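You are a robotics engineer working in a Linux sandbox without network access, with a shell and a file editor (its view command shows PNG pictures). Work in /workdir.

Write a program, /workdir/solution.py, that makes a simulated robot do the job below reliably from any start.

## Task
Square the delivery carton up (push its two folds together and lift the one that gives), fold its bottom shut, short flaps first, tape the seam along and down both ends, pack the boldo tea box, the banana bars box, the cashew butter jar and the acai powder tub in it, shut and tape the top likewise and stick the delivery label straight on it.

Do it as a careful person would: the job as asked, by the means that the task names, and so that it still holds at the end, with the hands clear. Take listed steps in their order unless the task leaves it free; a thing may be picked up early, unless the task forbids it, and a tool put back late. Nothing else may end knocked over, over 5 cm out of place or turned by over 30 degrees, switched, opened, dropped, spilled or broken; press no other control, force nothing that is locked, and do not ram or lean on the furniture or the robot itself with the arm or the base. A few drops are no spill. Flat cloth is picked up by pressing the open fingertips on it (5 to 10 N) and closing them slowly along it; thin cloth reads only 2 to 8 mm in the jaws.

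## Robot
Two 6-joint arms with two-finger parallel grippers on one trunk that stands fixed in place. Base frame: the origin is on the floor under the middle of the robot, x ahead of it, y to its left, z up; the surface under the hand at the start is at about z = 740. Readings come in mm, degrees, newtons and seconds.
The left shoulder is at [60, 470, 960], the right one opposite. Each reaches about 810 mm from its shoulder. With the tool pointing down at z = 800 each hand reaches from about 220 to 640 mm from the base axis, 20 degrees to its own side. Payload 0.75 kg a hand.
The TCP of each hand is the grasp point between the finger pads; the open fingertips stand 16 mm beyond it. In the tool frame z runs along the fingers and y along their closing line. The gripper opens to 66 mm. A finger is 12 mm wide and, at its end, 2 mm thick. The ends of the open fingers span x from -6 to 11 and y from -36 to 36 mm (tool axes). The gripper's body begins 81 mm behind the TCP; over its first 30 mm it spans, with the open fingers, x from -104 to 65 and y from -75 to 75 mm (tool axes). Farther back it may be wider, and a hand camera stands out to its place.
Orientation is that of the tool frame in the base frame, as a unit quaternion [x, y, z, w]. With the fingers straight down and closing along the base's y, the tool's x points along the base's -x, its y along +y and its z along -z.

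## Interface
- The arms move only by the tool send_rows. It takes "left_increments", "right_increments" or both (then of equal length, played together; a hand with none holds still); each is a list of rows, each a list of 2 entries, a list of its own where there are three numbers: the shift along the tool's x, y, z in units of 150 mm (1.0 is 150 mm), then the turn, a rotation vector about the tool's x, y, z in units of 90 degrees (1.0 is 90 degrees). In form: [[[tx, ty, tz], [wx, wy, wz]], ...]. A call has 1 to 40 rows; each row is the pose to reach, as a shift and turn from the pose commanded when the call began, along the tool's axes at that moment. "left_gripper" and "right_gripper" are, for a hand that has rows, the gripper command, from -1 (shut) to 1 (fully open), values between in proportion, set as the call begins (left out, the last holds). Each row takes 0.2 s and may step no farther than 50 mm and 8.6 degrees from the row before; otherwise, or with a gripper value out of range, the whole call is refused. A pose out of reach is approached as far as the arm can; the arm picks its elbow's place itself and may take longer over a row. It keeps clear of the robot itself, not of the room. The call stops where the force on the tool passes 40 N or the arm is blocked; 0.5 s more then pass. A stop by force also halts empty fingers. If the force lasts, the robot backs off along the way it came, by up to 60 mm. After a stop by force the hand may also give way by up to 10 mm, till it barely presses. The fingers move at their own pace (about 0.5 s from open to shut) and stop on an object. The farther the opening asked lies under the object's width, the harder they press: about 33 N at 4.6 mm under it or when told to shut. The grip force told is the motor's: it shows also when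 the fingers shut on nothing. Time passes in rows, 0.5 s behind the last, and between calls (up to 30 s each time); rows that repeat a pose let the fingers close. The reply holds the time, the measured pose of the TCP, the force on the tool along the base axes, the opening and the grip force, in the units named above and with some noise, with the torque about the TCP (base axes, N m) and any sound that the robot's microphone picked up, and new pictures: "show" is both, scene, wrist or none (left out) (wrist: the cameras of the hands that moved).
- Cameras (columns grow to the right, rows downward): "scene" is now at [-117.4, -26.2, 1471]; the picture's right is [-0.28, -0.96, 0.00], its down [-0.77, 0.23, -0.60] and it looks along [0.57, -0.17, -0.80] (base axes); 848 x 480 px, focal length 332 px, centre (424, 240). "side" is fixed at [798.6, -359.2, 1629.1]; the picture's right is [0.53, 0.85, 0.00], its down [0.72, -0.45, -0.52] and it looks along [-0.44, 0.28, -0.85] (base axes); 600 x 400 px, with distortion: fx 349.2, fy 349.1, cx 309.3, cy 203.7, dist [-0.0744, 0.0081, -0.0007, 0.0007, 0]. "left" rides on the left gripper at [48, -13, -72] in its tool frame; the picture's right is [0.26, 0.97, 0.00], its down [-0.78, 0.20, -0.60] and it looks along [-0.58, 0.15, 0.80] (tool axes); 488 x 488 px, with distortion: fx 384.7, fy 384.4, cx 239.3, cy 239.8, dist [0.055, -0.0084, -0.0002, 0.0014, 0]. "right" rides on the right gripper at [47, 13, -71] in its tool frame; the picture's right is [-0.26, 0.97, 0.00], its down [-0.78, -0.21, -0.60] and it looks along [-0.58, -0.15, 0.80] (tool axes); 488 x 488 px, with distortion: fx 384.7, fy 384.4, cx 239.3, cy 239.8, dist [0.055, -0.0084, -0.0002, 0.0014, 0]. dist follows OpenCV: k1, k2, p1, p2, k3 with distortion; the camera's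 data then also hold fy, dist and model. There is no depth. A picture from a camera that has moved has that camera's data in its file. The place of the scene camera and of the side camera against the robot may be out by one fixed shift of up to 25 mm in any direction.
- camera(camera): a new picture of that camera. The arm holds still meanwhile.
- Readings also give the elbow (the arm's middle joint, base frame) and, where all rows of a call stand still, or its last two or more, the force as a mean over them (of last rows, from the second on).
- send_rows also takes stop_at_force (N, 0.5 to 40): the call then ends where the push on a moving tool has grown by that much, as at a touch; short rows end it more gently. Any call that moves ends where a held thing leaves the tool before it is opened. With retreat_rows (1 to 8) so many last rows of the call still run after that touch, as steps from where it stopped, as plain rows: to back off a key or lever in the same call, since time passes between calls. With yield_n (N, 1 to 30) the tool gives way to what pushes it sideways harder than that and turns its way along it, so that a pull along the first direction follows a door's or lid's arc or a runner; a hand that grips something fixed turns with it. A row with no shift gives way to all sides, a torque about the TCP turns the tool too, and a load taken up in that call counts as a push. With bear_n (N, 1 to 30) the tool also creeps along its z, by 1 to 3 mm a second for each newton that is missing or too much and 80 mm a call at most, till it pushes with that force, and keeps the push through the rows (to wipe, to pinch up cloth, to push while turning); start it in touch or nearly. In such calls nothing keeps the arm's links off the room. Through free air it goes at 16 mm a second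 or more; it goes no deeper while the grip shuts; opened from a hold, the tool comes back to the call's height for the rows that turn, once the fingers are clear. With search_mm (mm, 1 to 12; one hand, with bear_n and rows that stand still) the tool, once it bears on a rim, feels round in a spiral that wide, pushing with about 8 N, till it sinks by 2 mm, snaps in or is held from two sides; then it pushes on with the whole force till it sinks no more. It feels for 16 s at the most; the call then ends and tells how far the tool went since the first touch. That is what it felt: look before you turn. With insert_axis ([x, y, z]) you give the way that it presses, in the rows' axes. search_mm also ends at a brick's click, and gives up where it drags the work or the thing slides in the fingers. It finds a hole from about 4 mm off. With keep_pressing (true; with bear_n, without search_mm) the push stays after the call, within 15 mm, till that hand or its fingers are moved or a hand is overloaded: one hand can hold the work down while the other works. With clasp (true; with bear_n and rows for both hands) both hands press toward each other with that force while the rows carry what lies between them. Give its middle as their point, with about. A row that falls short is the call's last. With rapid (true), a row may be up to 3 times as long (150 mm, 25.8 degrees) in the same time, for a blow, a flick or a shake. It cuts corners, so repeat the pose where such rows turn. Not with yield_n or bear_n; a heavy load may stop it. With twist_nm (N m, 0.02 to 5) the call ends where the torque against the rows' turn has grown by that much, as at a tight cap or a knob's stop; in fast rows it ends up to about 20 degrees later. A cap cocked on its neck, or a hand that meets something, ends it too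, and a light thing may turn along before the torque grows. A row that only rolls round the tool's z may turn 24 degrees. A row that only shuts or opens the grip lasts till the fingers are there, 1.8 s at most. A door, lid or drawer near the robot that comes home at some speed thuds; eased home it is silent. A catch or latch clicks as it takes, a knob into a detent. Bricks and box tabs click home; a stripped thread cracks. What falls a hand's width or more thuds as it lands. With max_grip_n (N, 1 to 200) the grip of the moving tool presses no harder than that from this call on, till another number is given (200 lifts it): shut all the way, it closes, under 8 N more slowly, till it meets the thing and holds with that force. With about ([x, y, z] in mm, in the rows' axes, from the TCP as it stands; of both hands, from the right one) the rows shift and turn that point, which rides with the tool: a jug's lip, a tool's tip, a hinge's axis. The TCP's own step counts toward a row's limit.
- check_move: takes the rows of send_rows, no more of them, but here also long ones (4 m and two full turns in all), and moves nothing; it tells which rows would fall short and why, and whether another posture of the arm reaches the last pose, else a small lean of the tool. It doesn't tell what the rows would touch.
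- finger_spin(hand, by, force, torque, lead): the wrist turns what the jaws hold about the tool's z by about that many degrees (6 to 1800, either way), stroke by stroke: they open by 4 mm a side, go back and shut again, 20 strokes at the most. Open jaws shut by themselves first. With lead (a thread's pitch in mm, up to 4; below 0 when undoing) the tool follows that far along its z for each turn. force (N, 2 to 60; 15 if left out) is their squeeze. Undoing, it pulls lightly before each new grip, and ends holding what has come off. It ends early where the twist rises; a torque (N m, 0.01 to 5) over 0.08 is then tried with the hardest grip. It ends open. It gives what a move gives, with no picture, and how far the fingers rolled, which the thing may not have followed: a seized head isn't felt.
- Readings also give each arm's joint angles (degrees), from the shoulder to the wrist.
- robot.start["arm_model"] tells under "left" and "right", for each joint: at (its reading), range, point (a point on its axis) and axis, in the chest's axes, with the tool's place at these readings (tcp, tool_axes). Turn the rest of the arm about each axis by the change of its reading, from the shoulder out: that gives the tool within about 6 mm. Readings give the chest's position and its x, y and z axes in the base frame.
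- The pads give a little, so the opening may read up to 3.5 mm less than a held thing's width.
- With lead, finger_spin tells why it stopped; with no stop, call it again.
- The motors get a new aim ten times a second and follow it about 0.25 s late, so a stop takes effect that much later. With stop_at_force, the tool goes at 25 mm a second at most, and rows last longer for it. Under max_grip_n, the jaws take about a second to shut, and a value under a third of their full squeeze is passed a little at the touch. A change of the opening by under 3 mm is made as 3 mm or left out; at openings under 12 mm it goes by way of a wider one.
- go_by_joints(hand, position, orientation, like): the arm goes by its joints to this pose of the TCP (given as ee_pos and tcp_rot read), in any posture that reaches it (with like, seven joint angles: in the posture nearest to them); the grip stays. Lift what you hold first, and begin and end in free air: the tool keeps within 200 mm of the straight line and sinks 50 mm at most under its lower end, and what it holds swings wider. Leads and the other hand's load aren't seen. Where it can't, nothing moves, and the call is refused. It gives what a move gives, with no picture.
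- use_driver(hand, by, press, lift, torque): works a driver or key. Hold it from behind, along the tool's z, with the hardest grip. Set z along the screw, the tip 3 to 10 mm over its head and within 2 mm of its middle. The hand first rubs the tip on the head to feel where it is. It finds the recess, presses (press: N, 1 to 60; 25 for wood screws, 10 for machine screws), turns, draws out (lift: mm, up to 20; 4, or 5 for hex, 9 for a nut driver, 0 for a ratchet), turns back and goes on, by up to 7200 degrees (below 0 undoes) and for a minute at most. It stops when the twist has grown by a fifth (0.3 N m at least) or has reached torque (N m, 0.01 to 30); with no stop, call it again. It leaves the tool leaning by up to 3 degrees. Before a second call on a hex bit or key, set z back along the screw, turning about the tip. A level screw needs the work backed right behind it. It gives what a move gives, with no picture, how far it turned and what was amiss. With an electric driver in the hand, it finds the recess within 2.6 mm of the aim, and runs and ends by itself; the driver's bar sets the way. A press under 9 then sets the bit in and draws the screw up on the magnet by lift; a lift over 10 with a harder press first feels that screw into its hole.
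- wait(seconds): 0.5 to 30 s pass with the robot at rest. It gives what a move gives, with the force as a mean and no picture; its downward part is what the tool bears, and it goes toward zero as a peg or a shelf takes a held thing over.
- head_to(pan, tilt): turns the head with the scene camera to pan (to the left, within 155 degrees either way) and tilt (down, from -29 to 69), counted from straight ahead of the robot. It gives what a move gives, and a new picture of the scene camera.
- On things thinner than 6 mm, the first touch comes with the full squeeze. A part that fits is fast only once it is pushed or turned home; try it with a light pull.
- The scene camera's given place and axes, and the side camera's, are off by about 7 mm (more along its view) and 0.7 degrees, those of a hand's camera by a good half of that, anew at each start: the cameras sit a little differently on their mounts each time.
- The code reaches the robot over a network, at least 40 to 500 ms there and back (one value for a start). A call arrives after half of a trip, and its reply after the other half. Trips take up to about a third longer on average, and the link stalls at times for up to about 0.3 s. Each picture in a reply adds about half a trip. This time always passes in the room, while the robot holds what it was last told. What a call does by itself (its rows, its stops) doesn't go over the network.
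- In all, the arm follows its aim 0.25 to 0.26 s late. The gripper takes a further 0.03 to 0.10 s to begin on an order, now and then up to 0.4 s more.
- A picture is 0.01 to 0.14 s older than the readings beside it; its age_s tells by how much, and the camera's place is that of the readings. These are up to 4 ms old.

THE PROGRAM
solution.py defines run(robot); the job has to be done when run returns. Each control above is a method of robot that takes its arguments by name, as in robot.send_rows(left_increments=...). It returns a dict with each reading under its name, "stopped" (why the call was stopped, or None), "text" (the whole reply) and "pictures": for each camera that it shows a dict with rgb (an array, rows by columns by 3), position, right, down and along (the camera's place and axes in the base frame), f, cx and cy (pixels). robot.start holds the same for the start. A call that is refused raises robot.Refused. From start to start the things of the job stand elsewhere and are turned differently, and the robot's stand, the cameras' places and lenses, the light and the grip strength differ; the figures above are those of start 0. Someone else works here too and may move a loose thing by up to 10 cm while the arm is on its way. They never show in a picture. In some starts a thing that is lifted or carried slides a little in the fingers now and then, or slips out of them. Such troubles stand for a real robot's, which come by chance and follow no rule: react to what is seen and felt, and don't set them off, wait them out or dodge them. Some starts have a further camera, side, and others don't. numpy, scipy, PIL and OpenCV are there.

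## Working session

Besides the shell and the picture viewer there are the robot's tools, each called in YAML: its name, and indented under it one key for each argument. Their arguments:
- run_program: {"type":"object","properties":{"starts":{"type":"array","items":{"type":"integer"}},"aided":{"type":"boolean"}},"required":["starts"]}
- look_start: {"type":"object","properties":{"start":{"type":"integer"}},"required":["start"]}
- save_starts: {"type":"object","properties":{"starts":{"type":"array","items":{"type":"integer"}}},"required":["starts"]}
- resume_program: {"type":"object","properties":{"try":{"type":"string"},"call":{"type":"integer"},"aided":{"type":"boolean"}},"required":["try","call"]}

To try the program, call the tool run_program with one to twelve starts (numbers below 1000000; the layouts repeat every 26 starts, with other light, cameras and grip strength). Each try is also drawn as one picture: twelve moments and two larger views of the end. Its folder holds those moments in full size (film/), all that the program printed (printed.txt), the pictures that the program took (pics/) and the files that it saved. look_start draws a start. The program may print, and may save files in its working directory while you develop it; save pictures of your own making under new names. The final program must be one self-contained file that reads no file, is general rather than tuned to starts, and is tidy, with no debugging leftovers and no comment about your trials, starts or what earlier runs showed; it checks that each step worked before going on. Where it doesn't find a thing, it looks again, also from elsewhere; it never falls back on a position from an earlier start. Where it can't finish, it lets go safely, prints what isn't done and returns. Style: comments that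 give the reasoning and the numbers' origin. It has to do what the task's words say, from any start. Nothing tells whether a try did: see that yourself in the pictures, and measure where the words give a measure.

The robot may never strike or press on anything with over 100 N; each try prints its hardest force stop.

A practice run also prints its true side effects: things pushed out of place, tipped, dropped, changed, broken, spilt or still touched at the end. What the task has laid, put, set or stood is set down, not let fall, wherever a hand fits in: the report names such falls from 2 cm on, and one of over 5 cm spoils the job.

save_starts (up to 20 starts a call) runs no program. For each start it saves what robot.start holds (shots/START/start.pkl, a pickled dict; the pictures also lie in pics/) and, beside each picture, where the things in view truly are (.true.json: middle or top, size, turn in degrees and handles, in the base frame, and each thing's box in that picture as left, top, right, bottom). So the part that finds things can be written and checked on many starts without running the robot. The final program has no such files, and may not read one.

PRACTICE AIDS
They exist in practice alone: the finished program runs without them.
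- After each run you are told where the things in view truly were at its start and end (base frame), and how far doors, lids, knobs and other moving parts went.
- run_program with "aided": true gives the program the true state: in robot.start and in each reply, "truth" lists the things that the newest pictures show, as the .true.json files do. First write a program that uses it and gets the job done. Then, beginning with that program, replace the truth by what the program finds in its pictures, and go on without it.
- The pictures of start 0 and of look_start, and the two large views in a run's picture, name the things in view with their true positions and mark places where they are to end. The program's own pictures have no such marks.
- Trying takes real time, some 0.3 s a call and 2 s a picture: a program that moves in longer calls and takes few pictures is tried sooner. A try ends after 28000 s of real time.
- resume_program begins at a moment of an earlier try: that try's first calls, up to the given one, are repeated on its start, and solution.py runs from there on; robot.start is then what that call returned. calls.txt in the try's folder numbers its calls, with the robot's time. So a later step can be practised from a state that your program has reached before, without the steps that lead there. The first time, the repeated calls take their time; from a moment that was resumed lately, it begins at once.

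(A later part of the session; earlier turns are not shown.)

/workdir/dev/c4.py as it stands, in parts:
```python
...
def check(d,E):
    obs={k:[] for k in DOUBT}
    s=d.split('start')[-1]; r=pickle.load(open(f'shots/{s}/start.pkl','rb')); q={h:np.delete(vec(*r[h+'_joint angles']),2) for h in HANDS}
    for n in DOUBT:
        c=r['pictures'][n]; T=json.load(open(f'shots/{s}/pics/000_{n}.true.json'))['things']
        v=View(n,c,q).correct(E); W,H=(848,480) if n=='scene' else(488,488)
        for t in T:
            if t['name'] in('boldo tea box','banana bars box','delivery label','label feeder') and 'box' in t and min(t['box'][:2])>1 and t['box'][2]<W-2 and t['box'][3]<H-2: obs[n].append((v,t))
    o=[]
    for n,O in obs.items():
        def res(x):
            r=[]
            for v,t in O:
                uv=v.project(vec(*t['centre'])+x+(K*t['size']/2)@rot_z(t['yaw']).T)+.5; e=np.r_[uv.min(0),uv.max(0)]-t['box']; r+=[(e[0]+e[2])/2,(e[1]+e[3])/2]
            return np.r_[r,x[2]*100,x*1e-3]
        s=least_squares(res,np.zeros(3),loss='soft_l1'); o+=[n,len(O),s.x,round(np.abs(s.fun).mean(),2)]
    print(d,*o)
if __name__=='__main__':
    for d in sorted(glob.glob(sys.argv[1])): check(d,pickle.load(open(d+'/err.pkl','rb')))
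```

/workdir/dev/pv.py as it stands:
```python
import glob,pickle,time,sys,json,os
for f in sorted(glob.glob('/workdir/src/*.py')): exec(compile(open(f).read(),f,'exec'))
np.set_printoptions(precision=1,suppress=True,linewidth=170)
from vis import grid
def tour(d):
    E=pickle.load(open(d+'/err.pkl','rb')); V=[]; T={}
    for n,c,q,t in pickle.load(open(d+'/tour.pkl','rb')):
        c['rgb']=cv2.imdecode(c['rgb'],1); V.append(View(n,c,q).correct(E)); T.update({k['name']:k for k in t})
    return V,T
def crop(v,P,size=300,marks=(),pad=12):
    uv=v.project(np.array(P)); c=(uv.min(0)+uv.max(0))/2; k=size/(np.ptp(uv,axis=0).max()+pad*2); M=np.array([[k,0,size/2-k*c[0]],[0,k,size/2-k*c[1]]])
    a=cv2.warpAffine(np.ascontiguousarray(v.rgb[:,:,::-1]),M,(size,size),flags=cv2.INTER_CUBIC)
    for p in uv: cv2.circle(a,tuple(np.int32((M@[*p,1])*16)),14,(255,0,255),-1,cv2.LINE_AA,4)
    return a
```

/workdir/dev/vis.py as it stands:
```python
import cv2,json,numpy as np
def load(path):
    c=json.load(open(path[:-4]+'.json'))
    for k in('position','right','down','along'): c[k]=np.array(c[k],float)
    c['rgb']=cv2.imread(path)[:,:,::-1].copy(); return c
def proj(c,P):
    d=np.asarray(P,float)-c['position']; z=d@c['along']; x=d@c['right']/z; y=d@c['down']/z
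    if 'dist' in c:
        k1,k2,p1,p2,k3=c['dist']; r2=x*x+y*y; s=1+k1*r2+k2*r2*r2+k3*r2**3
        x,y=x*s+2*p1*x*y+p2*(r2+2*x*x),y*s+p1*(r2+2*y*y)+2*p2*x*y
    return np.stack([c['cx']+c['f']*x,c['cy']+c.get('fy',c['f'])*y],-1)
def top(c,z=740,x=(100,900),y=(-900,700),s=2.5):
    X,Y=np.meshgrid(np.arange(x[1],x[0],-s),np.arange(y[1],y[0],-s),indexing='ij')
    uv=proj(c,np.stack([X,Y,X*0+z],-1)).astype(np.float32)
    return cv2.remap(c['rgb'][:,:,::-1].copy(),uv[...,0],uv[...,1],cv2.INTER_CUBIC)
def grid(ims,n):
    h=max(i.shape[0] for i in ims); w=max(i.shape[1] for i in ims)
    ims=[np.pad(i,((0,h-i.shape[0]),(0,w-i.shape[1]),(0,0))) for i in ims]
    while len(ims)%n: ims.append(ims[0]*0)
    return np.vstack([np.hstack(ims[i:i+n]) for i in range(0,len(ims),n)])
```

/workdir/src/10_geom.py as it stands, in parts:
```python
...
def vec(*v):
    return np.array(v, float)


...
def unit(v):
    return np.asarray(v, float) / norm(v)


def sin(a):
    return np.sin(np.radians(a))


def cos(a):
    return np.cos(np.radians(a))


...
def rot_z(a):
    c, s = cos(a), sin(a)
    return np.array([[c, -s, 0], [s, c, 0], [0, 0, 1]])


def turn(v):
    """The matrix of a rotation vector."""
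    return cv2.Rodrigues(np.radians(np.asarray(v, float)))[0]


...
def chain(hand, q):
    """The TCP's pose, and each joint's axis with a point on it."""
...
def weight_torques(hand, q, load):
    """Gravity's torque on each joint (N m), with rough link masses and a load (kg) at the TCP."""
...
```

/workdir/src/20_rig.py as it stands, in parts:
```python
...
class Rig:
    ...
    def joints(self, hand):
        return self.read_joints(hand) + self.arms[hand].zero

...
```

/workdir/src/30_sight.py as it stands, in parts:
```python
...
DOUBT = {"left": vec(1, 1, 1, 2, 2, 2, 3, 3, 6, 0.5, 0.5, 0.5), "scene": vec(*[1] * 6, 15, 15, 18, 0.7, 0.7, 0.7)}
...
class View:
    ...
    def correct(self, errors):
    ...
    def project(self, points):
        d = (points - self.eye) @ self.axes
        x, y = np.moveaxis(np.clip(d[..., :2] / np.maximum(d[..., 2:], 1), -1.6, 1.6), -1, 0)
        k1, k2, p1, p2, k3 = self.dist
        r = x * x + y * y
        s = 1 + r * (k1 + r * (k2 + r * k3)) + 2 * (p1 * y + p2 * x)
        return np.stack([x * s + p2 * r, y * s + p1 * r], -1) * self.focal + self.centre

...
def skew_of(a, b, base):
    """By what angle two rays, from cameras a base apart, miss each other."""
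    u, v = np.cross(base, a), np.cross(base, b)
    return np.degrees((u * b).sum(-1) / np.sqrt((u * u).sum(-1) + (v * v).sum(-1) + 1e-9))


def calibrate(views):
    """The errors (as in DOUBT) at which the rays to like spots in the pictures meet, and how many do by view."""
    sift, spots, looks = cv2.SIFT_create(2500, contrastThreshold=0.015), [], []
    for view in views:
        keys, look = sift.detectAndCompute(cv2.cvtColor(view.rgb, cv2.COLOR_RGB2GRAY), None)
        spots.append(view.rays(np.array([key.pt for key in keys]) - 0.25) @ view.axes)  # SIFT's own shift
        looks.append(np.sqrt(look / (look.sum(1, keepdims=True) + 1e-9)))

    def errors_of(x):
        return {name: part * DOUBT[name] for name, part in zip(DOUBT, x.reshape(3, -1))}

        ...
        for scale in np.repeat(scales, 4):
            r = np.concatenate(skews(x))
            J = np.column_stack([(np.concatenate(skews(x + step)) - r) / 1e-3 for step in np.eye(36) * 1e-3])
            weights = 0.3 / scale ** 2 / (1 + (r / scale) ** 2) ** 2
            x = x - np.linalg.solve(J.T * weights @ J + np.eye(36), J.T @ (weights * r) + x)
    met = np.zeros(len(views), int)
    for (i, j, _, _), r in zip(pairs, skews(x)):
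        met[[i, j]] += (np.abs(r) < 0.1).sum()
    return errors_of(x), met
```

View /workdir/v/a.png

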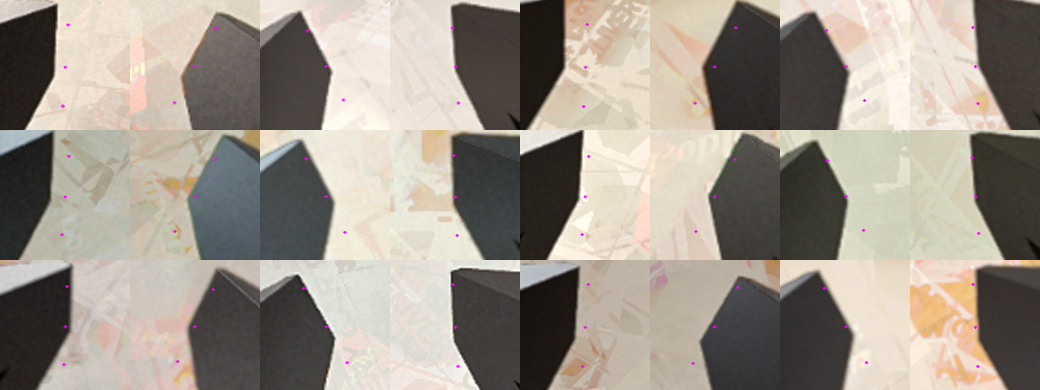

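```bash
cd /workdir && cat > dev/c6.py <<'E'
import sys; sys.path.insert(0,'dev')
from pv import *
import pv
from scipy.ndimage import map_coordinates
from scipy.optimize import minimize
src=open('src/30_sight.py').read(); exec(src[src.index('def calibrate'):src.index('    return errors_of(x), met')].replace('def calibrate','def getpairs')+'    return pairs\n')
def label_off(V,T):
    t=T['delivery label']; L=np.r_[[(i*38,j,0) for i in(-1,1) for j in np.linspace(-25,50,8)],[(i,57,0) for i in np.linspace(-30,30,8)]]; N=np.r_[[(i,0,0) for i in(-1,1) for j in range(8)],[(0,1,0)]*8]
    G=[(v,cv2.cvtColor(v.rgb,cv2.COLOR_RGB2GRAY).astype(np.float32)) for v in V[:20] if (np.abs(v.project(vec(*t['centre']))-244)<150).all()]; x=np.zeros(4)
    for b in(8,4,1.5):
        B=[(v,cv2.GaussianBlur(g,(0,0),b)) for v,g in G]
        def f(x):
            R=rot_z(t['yaw']+x[3]); c=vec(*t['centre'])+x[:3]
            return sum((map_coordinates(g,v.project(c+(L+N*b*.5)@R.T).T[::-1],order=1)-map_coordinates(g,v.project(c+(L-N*b*.5)@R.T).T[::-1],order=1)).sum() for v,g in B)
        x=minimize(f,x,method='Powell',options=dict(xtol=.02,ftol=1e-4)).x
    return x
SZ=dict(c=[.3]*6,b=[.3]*6,B=[4]*3,T=[.4]*2,L=[2]*3,g=[.5]*6,s=[.5]*12,A=[.3]*8)
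def place(v,x,mode):
    y=x.reshape(3,-1)[list(DOUBT).index(v.name)]*np.r_[DOUBT[v.name],sum((SZ[k] for k in mode),[])]
    if v.name=='scene': return v.correct({'scene':y[:12]})
    m=dict(zip(mode,np.split(y[12:],np.cumsum([len(SZ[k]) for k in mode]).astype(int)))); e=y[:12].copy(); q=v.joints[v.name]
    if 'c' in m: e[:6]+=m['c']*v.t
    if 'b' in m: e[:6]+=m['b']*np.tanh(v.t/.1)
    if 'g' in m: e[:6]+=m['g']*(q-vec(40,20,90,0,0,0))/100
    if 's' in m: e[:6]+=m['s'][:6]*sin(q)+m['s'][6:]*cos(q)
    v.correct({v.name:e}); _,ax,pt=v.ch
    if 'B' in m: v.eye=v.eye+m['B']
    if 'L' in m: v.eye=v.eye+m['L'][0]*unit(pt[2]-pt[1])+m['L'][1]*unit(pt[3]-pt[2])+m['L'][2]*ax[1]
    if 'T' in m: T=turn([*m['T'],0]); v.eye=pt[0]+T@(v.eye-pt[0]); v.axes=T@v.axes
    if 'A' in m:
        u=unit(pt[2]-pt[1])
        for a,k,p in zip(m['A'],(np.cross(ax[0],ax[1]),u,np.cross(u,ax[1]),np.cross(ax[2],ax[3]),np.cross(ax[3],ax[4]),np.cross(ax[4],ax[5])),(0,2,2,2,3,3)): T=turn(a*k); v.eye=pt[p]+T@(v.eye-pt[p]); v.axes=T@v.axes
    return v
if __name__=='__main__':
  for d in sorted(glob.glob(sys.argv[1])):
    V,T=tour(d); V=V[:-1]
    if not os.path.exists(d+'/pairs.pkl'): pickle.dump(getpairs(V),open(d+'/pairs.pkl','wb'))
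    pairs=pickle.load(open(d+'/pairs.pkl','rb')); I=np.concatenate([[p[0]]*len(p[2]) for p in pairs]); J_=np.concatenate([[p[1]]*len(p[2]) for p in pairs]); U=np.vstack([p[2] for p in pairs]); W=np.vstack([p[3] for p in pairs])
    for v in V[:20]: v.t=weight_torques(v.name,v.joints[v.name],0); v.ch=chain(v.name,v.joints[v.name])
    for mode in sys.argv[2].split(','):
        def sk(x):
            for v in V: place(v,x,mode)
            A=np.array([v.axes for v in V]); e=np.array([v.eye for v in V]); return skew_of(np.einsum('nij,nj->ni',A[I],U),np.einsum('nij,nj->ni',A[J_],W),e[J_]-e[I])
        n=3*(12+sum(len(SZ[k]) for k in mode)); x=np.zeros(n)
        for scale in np.repeat((3,1,.3,.15,.06,.06),2):
            r=sk(x); J=np.column_stack([(sk(x+s)-r)/1e-3 for s in np.eye(n)*1e-3]); w=.3/scale**2/(1+(r/scale)**2)**2; x=x-np.linalg.solve(J.T*w@J+np.eye(n),J.T@(w*r)+x)
        r=sk(x); np.set_printoptions(precision=2)
        print(d[-7:],'%3s'%mode,'med %.4f'%np.median(np.abs(r)),label_off(V,T).round(1),*[y[12:]*sum((SZ[k] for k in mode),[]) for y in x.reshape(3,-1)[[0,2]] if len(y)<=18],flush=True)
E
python3 dev/c6.py 'runs/073_start17' ,B,T,L,c,b,g,s,A &  python3 dev/c6.py 'runs/073_start9' ,B,T,L,c,b,g,s,A > /tmp/o; wait; cat /tmp/o
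```

```text
start17     med 0.0646 [-2.8  8.3  4.9  0.8] [] []
start17   B med 0.0539 [-3.2  7.1  4.4  0.7] [ 1.84 -1.71  4.16] [-1.89  1.67 -3.9 ]
start17   T med 0.0501 [-4.2  8.8  3.4  0.9] [-0.08 -0.33] [-0.02  0.33]
start17   L med 0.0558 [-1.5 12.4  4.7  1. ] [ 0.7  -1.28  0.36] [1.8  2.95 0.02]
start17   c med 0.0494 [-4.2  9.2  4.8  0.9] [ 0.    0.01  0.04 -0.43 -0.18  0.  ] [ 0.   -0.01  0.02  0.2   0.2   0.  ]
start17   b med 0.0546 [-4.   8.8  4.9  1. ] [ 0.   -0.03  0.02 -0.21 -0.07  0.  ] [ 0.   -0.02 -0.04  0.07  0.05  0.  ]
start17   g med 0.0469 [-1.8  9.4  4.   0.9] [ 0.03  0.03  0.17 -0.1   0.23  0.02] [-0.11  0.01  0.13 -0.01 -0.19  0.  ]
start17   s med 0.0424 [-2.6 11.   4.7  1. ]
start17   A med 0.0535 [-1.1  7.8  4.9  0.8]
_start9     med 0.0404 [ 3.  -7.6  0.2 -1. ] [] []
_start9   B med 0.0376 [ 3.8 -4.9  0.7 -0.7] [-2.11  0.05 -1.42] [1.99 0.52 1.76]
_start9   T med 0.0361 [ 4.  -7.4  1.3 -1. ] [-0.06  0.14] [ 0.14 -0.11]
_start9   L med 0.0383 [ 4.3 -7.   0.6 -0.9] [-0.17  0.19  0.71] [ 0.95 -0.01  0.4 ]
_start9   c med 0.0357 [ 4.8 -6.6  1.8 -0.9] [0.   0.01 0.01 0.12 0.12 0.  ] [ 0.   -0.01 -0.02 -0.27 -0.31  0.  ]
_start9   b med 0.0368 [ 4.7 -7.5  1.  -1.1] [ 0.    0.   -0.01  0.04  0.02  0.  ] [ 0.    0.   -0.01 -0.09 -0.08  0.  ]
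_start9   g med 0.0372 [ 3.8 -7.6  1.2 -0.9] [-0.04  0.07 -0.04 -0.01 -0.11 -0.04] [0.18 0.24 0.29 0.01 0.2  0.02]
_start9   s med 0.0355 [ 3.4 -8.2  1.1 -0.9]
_start9   A med 0.0374 [ 3.6 -7.2 -0.2 -0.9]
```

```bash
cd /workdir && ls -la src dev && wc -l src/*.py
```

```text
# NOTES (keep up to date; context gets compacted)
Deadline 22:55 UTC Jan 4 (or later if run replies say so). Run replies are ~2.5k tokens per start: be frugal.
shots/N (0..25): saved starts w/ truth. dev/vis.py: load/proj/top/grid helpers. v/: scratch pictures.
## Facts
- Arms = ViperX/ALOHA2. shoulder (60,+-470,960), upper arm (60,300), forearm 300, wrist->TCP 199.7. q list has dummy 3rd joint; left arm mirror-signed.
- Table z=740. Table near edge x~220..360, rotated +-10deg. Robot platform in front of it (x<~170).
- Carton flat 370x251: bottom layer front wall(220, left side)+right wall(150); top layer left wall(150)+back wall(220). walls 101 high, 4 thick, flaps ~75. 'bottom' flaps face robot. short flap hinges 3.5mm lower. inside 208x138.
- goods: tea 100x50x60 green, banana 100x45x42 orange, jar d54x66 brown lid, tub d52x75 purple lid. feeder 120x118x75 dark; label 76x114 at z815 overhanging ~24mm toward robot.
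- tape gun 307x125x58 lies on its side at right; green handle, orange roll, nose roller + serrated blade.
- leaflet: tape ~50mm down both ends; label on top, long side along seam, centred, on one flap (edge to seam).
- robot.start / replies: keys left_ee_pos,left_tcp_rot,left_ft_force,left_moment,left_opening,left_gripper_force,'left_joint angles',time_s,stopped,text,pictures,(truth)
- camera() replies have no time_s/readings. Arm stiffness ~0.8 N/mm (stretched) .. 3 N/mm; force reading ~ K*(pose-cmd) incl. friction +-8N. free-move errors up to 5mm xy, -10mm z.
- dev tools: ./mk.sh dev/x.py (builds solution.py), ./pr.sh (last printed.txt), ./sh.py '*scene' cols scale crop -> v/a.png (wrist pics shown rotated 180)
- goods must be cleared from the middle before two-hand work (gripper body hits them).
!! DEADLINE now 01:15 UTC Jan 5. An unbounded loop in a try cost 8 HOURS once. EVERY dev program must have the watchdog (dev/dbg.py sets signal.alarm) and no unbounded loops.
dev:
total 300
drwxr-xr-x  2 agent agent 4096 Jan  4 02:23 .
drwxr-xr-x 11 agent agent 4096 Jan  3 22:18 ..
-rw-r--r--  1 agent agent 2455 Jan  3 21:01 ba.py
-rw-r--r--  1 agent agent 2037 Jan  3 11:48 base.py
-rw-r--r--  1 agent agent 1116 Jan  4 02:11 c1.py
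-rw-r--r--  1 agent agent 3224 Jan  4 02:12 c2.py
-rw-r--r--  1 agent agent  509 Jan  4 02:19 c3.py
-rw-r--r--  1 agent agent 1339 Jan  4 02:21 c4.py
-rw-r--r--  1 agent agent 1610 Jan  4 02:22 c5.py
-rw-r--r--  1 agent agent 3548 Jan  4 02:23 c6.py
-rw-r--r--  1 agent agent  645 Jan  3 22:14 clasp.py
-rw-r--r--  1 agent agent 6445 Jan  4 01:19 dbg.py
-rw-r--r--  1 agent agent  984 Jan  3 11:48 e1.py
-rw-r--r--  1 agent agent 1400 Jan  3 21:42 e10.py
-rw-r--r--  1 agent agent  505 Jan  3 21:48 e11.py
-rw-r--r--  1 agent agent 2463 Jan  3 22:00 e12.py
-rw-r--r--  1 agent agent 2237 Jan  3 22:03 e13.py
-rw-r--r--  1 agent agent 3496 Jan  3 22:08 e14.py
-rw-r--r--  1 agent agent 1976 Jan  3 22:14 e15.py
-rw-r--r--  1 agent agent 1849 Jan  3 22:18 e16.py
-rw-r--r--  1 agent agent 1302 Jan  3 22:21 e17.py
-rw-r--r--  1 agent agent 1611 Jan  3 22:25 e18.py
-rw-r--r--  1 agent agent 3968 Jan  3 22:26 e19.py
-rw-r--r--  1 agent agent 1263 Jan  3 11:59 e2.py
-rw-r--r--  1 agent agent 3541 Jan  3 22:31 e20.py
-rw-r--r--  1 agent agent 1327 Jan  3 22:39 e21.py
-rw-r--r--  1 agent agent  596 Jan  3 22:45 e22.py
-rw-r--r--  1 agent agent 1799 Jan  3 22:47 e23.py
-rw-r--r--  1 agent agent 1212 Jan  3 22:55 e24.py
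-rw-r--r--  1 agent agent   92 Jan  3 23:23 e25.py
-rw-r--r--  1 agent agent  863 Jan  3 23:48 e26.py
-rw-r--r--  1 agent agent 1357 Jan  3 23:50 e27.py
-rw-r--r--  1 agent agent 1346 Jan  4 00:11 e28.py
-rw-r--r--  1 agent agent  866 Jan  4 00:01 e29.py
-rw-r--r--  1 agent agent 1733 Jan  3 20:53 e3.py
-rw-r--r--  1 agent agent 1832 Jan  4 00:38 e30.py
-rw-r--r--  1 agent agent  820 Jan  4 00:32 e31.py
-rw-r--r--  1 agent agent 1096 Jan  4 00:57 e32.py
-rw-r--r--  1 agent agent  193 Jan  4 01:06 e33.py
-rw-r--r--  1 agent agent  209 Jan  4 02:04 e34.py
-rw-r--r--  1 agent agent 1038 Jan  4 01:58 e35.py
-rw-r--r--  1 agent agent 1053 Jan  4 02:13 e36.py
-rw-r--r--  1 agent agent 1452 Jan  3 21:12 e4.py
-rw-r--r--  1 agent agent 1352 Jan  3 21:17 e5.py
-rw-r--r--  1 agent agent 1568 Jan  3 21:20 e6.py
-rw-r--r--  1 agent agent 1578 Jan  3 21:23 e7.py
-rw-r--r--  1 agent agent 1464 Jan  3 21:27 e8.py
-rw-r--r--  1 agent agent  478 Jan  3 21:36 e9.py
-rw-r--r--  1 agent agent  399 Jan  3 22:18 ed.py
-rw-r--r--  1 agent agent 4700 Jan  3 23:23 f2.py
-rw-r--r--  1 agent agent 3989 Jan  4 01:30 f3.py
-rw-r--r--  1 agent agent 1638 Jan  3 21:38 fit.py
-rw-r--r--  1 agent agent  844 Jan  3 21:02 fit2.py
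-rw-r--r--  1 agent agent  637 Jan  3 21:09 fit3.py
-rw-r--r--  1 agent agent 4777 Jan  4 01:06 fl.py
-rw-r--r--  1 agent agent 1237 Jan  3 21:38 gunplan.py
-rw-r--r--  1 agent agent  808 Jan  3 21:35 hand.py
-rw-r--r--  1 agent agent 2080 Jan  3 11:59 kin.py
-rw-r--r--  1 agent agent 1165 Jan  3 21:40 lay.py
-rw-r--r--  1 agent agent 1629 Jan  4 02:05 lb.py
-rw-r--r--  1 agent agent 4117 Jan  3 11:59 lib0.py
-rw-r--r--  1 agent agent 3634 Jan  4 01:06 pk.py
-rw-r--r--  1 agent agent 1159 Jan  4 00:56 pk0.py
-rw-r--r--  1 agent agent  854 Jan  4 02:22 pv.py
-rw-r--r--  1 agent agent 1617 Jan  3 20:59 sfm.py
-rw-r--r--  1 agent agent 1511 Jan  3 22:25 sq.py
-rw-r--r--  1 agent agent  979 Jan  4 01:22 stiff.py
-rw-r--r--  1 agent agent 2439 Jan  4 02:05 t2.py
-rw-r--r--  1 agent agent  260 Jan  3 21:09 tail.py
-rw-r--r--  1 agent agent 2597 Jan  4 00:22 tp.py
-rw-r--r--  1 agent agent 1107 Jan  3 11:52 vis.py

src:
total 56
drwxr-xr-x  2 agent agent 4096 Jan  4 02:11 .
drwxr-xr-x 11 agent agent 4096 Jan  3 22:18 ..
-rw-r--r--  1 agent agent 5075 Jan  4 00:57 10_geom.py
-rw-r--r--  1 agent agent 9840 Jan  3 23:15 20_rig.py
-rw-r--r--  1 agent agent 8938 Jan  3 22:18 25_room.py
-rw-r--r--  1 agent agent 5792 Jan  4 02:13 30_sight.py
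-rw-r--r--  1 agent agent 1145 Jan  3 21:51 40_carton.py
-rw-r--r--  1 agent agent 1192 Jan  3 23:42 50_gun.py
  168 src/10_geom.py
  203 src/20_rig.py
  169 src/25_room.py
  104 src/30_sight.py
   25 src/40_carton.py
   25 src/50_gun.py
  694 total
```

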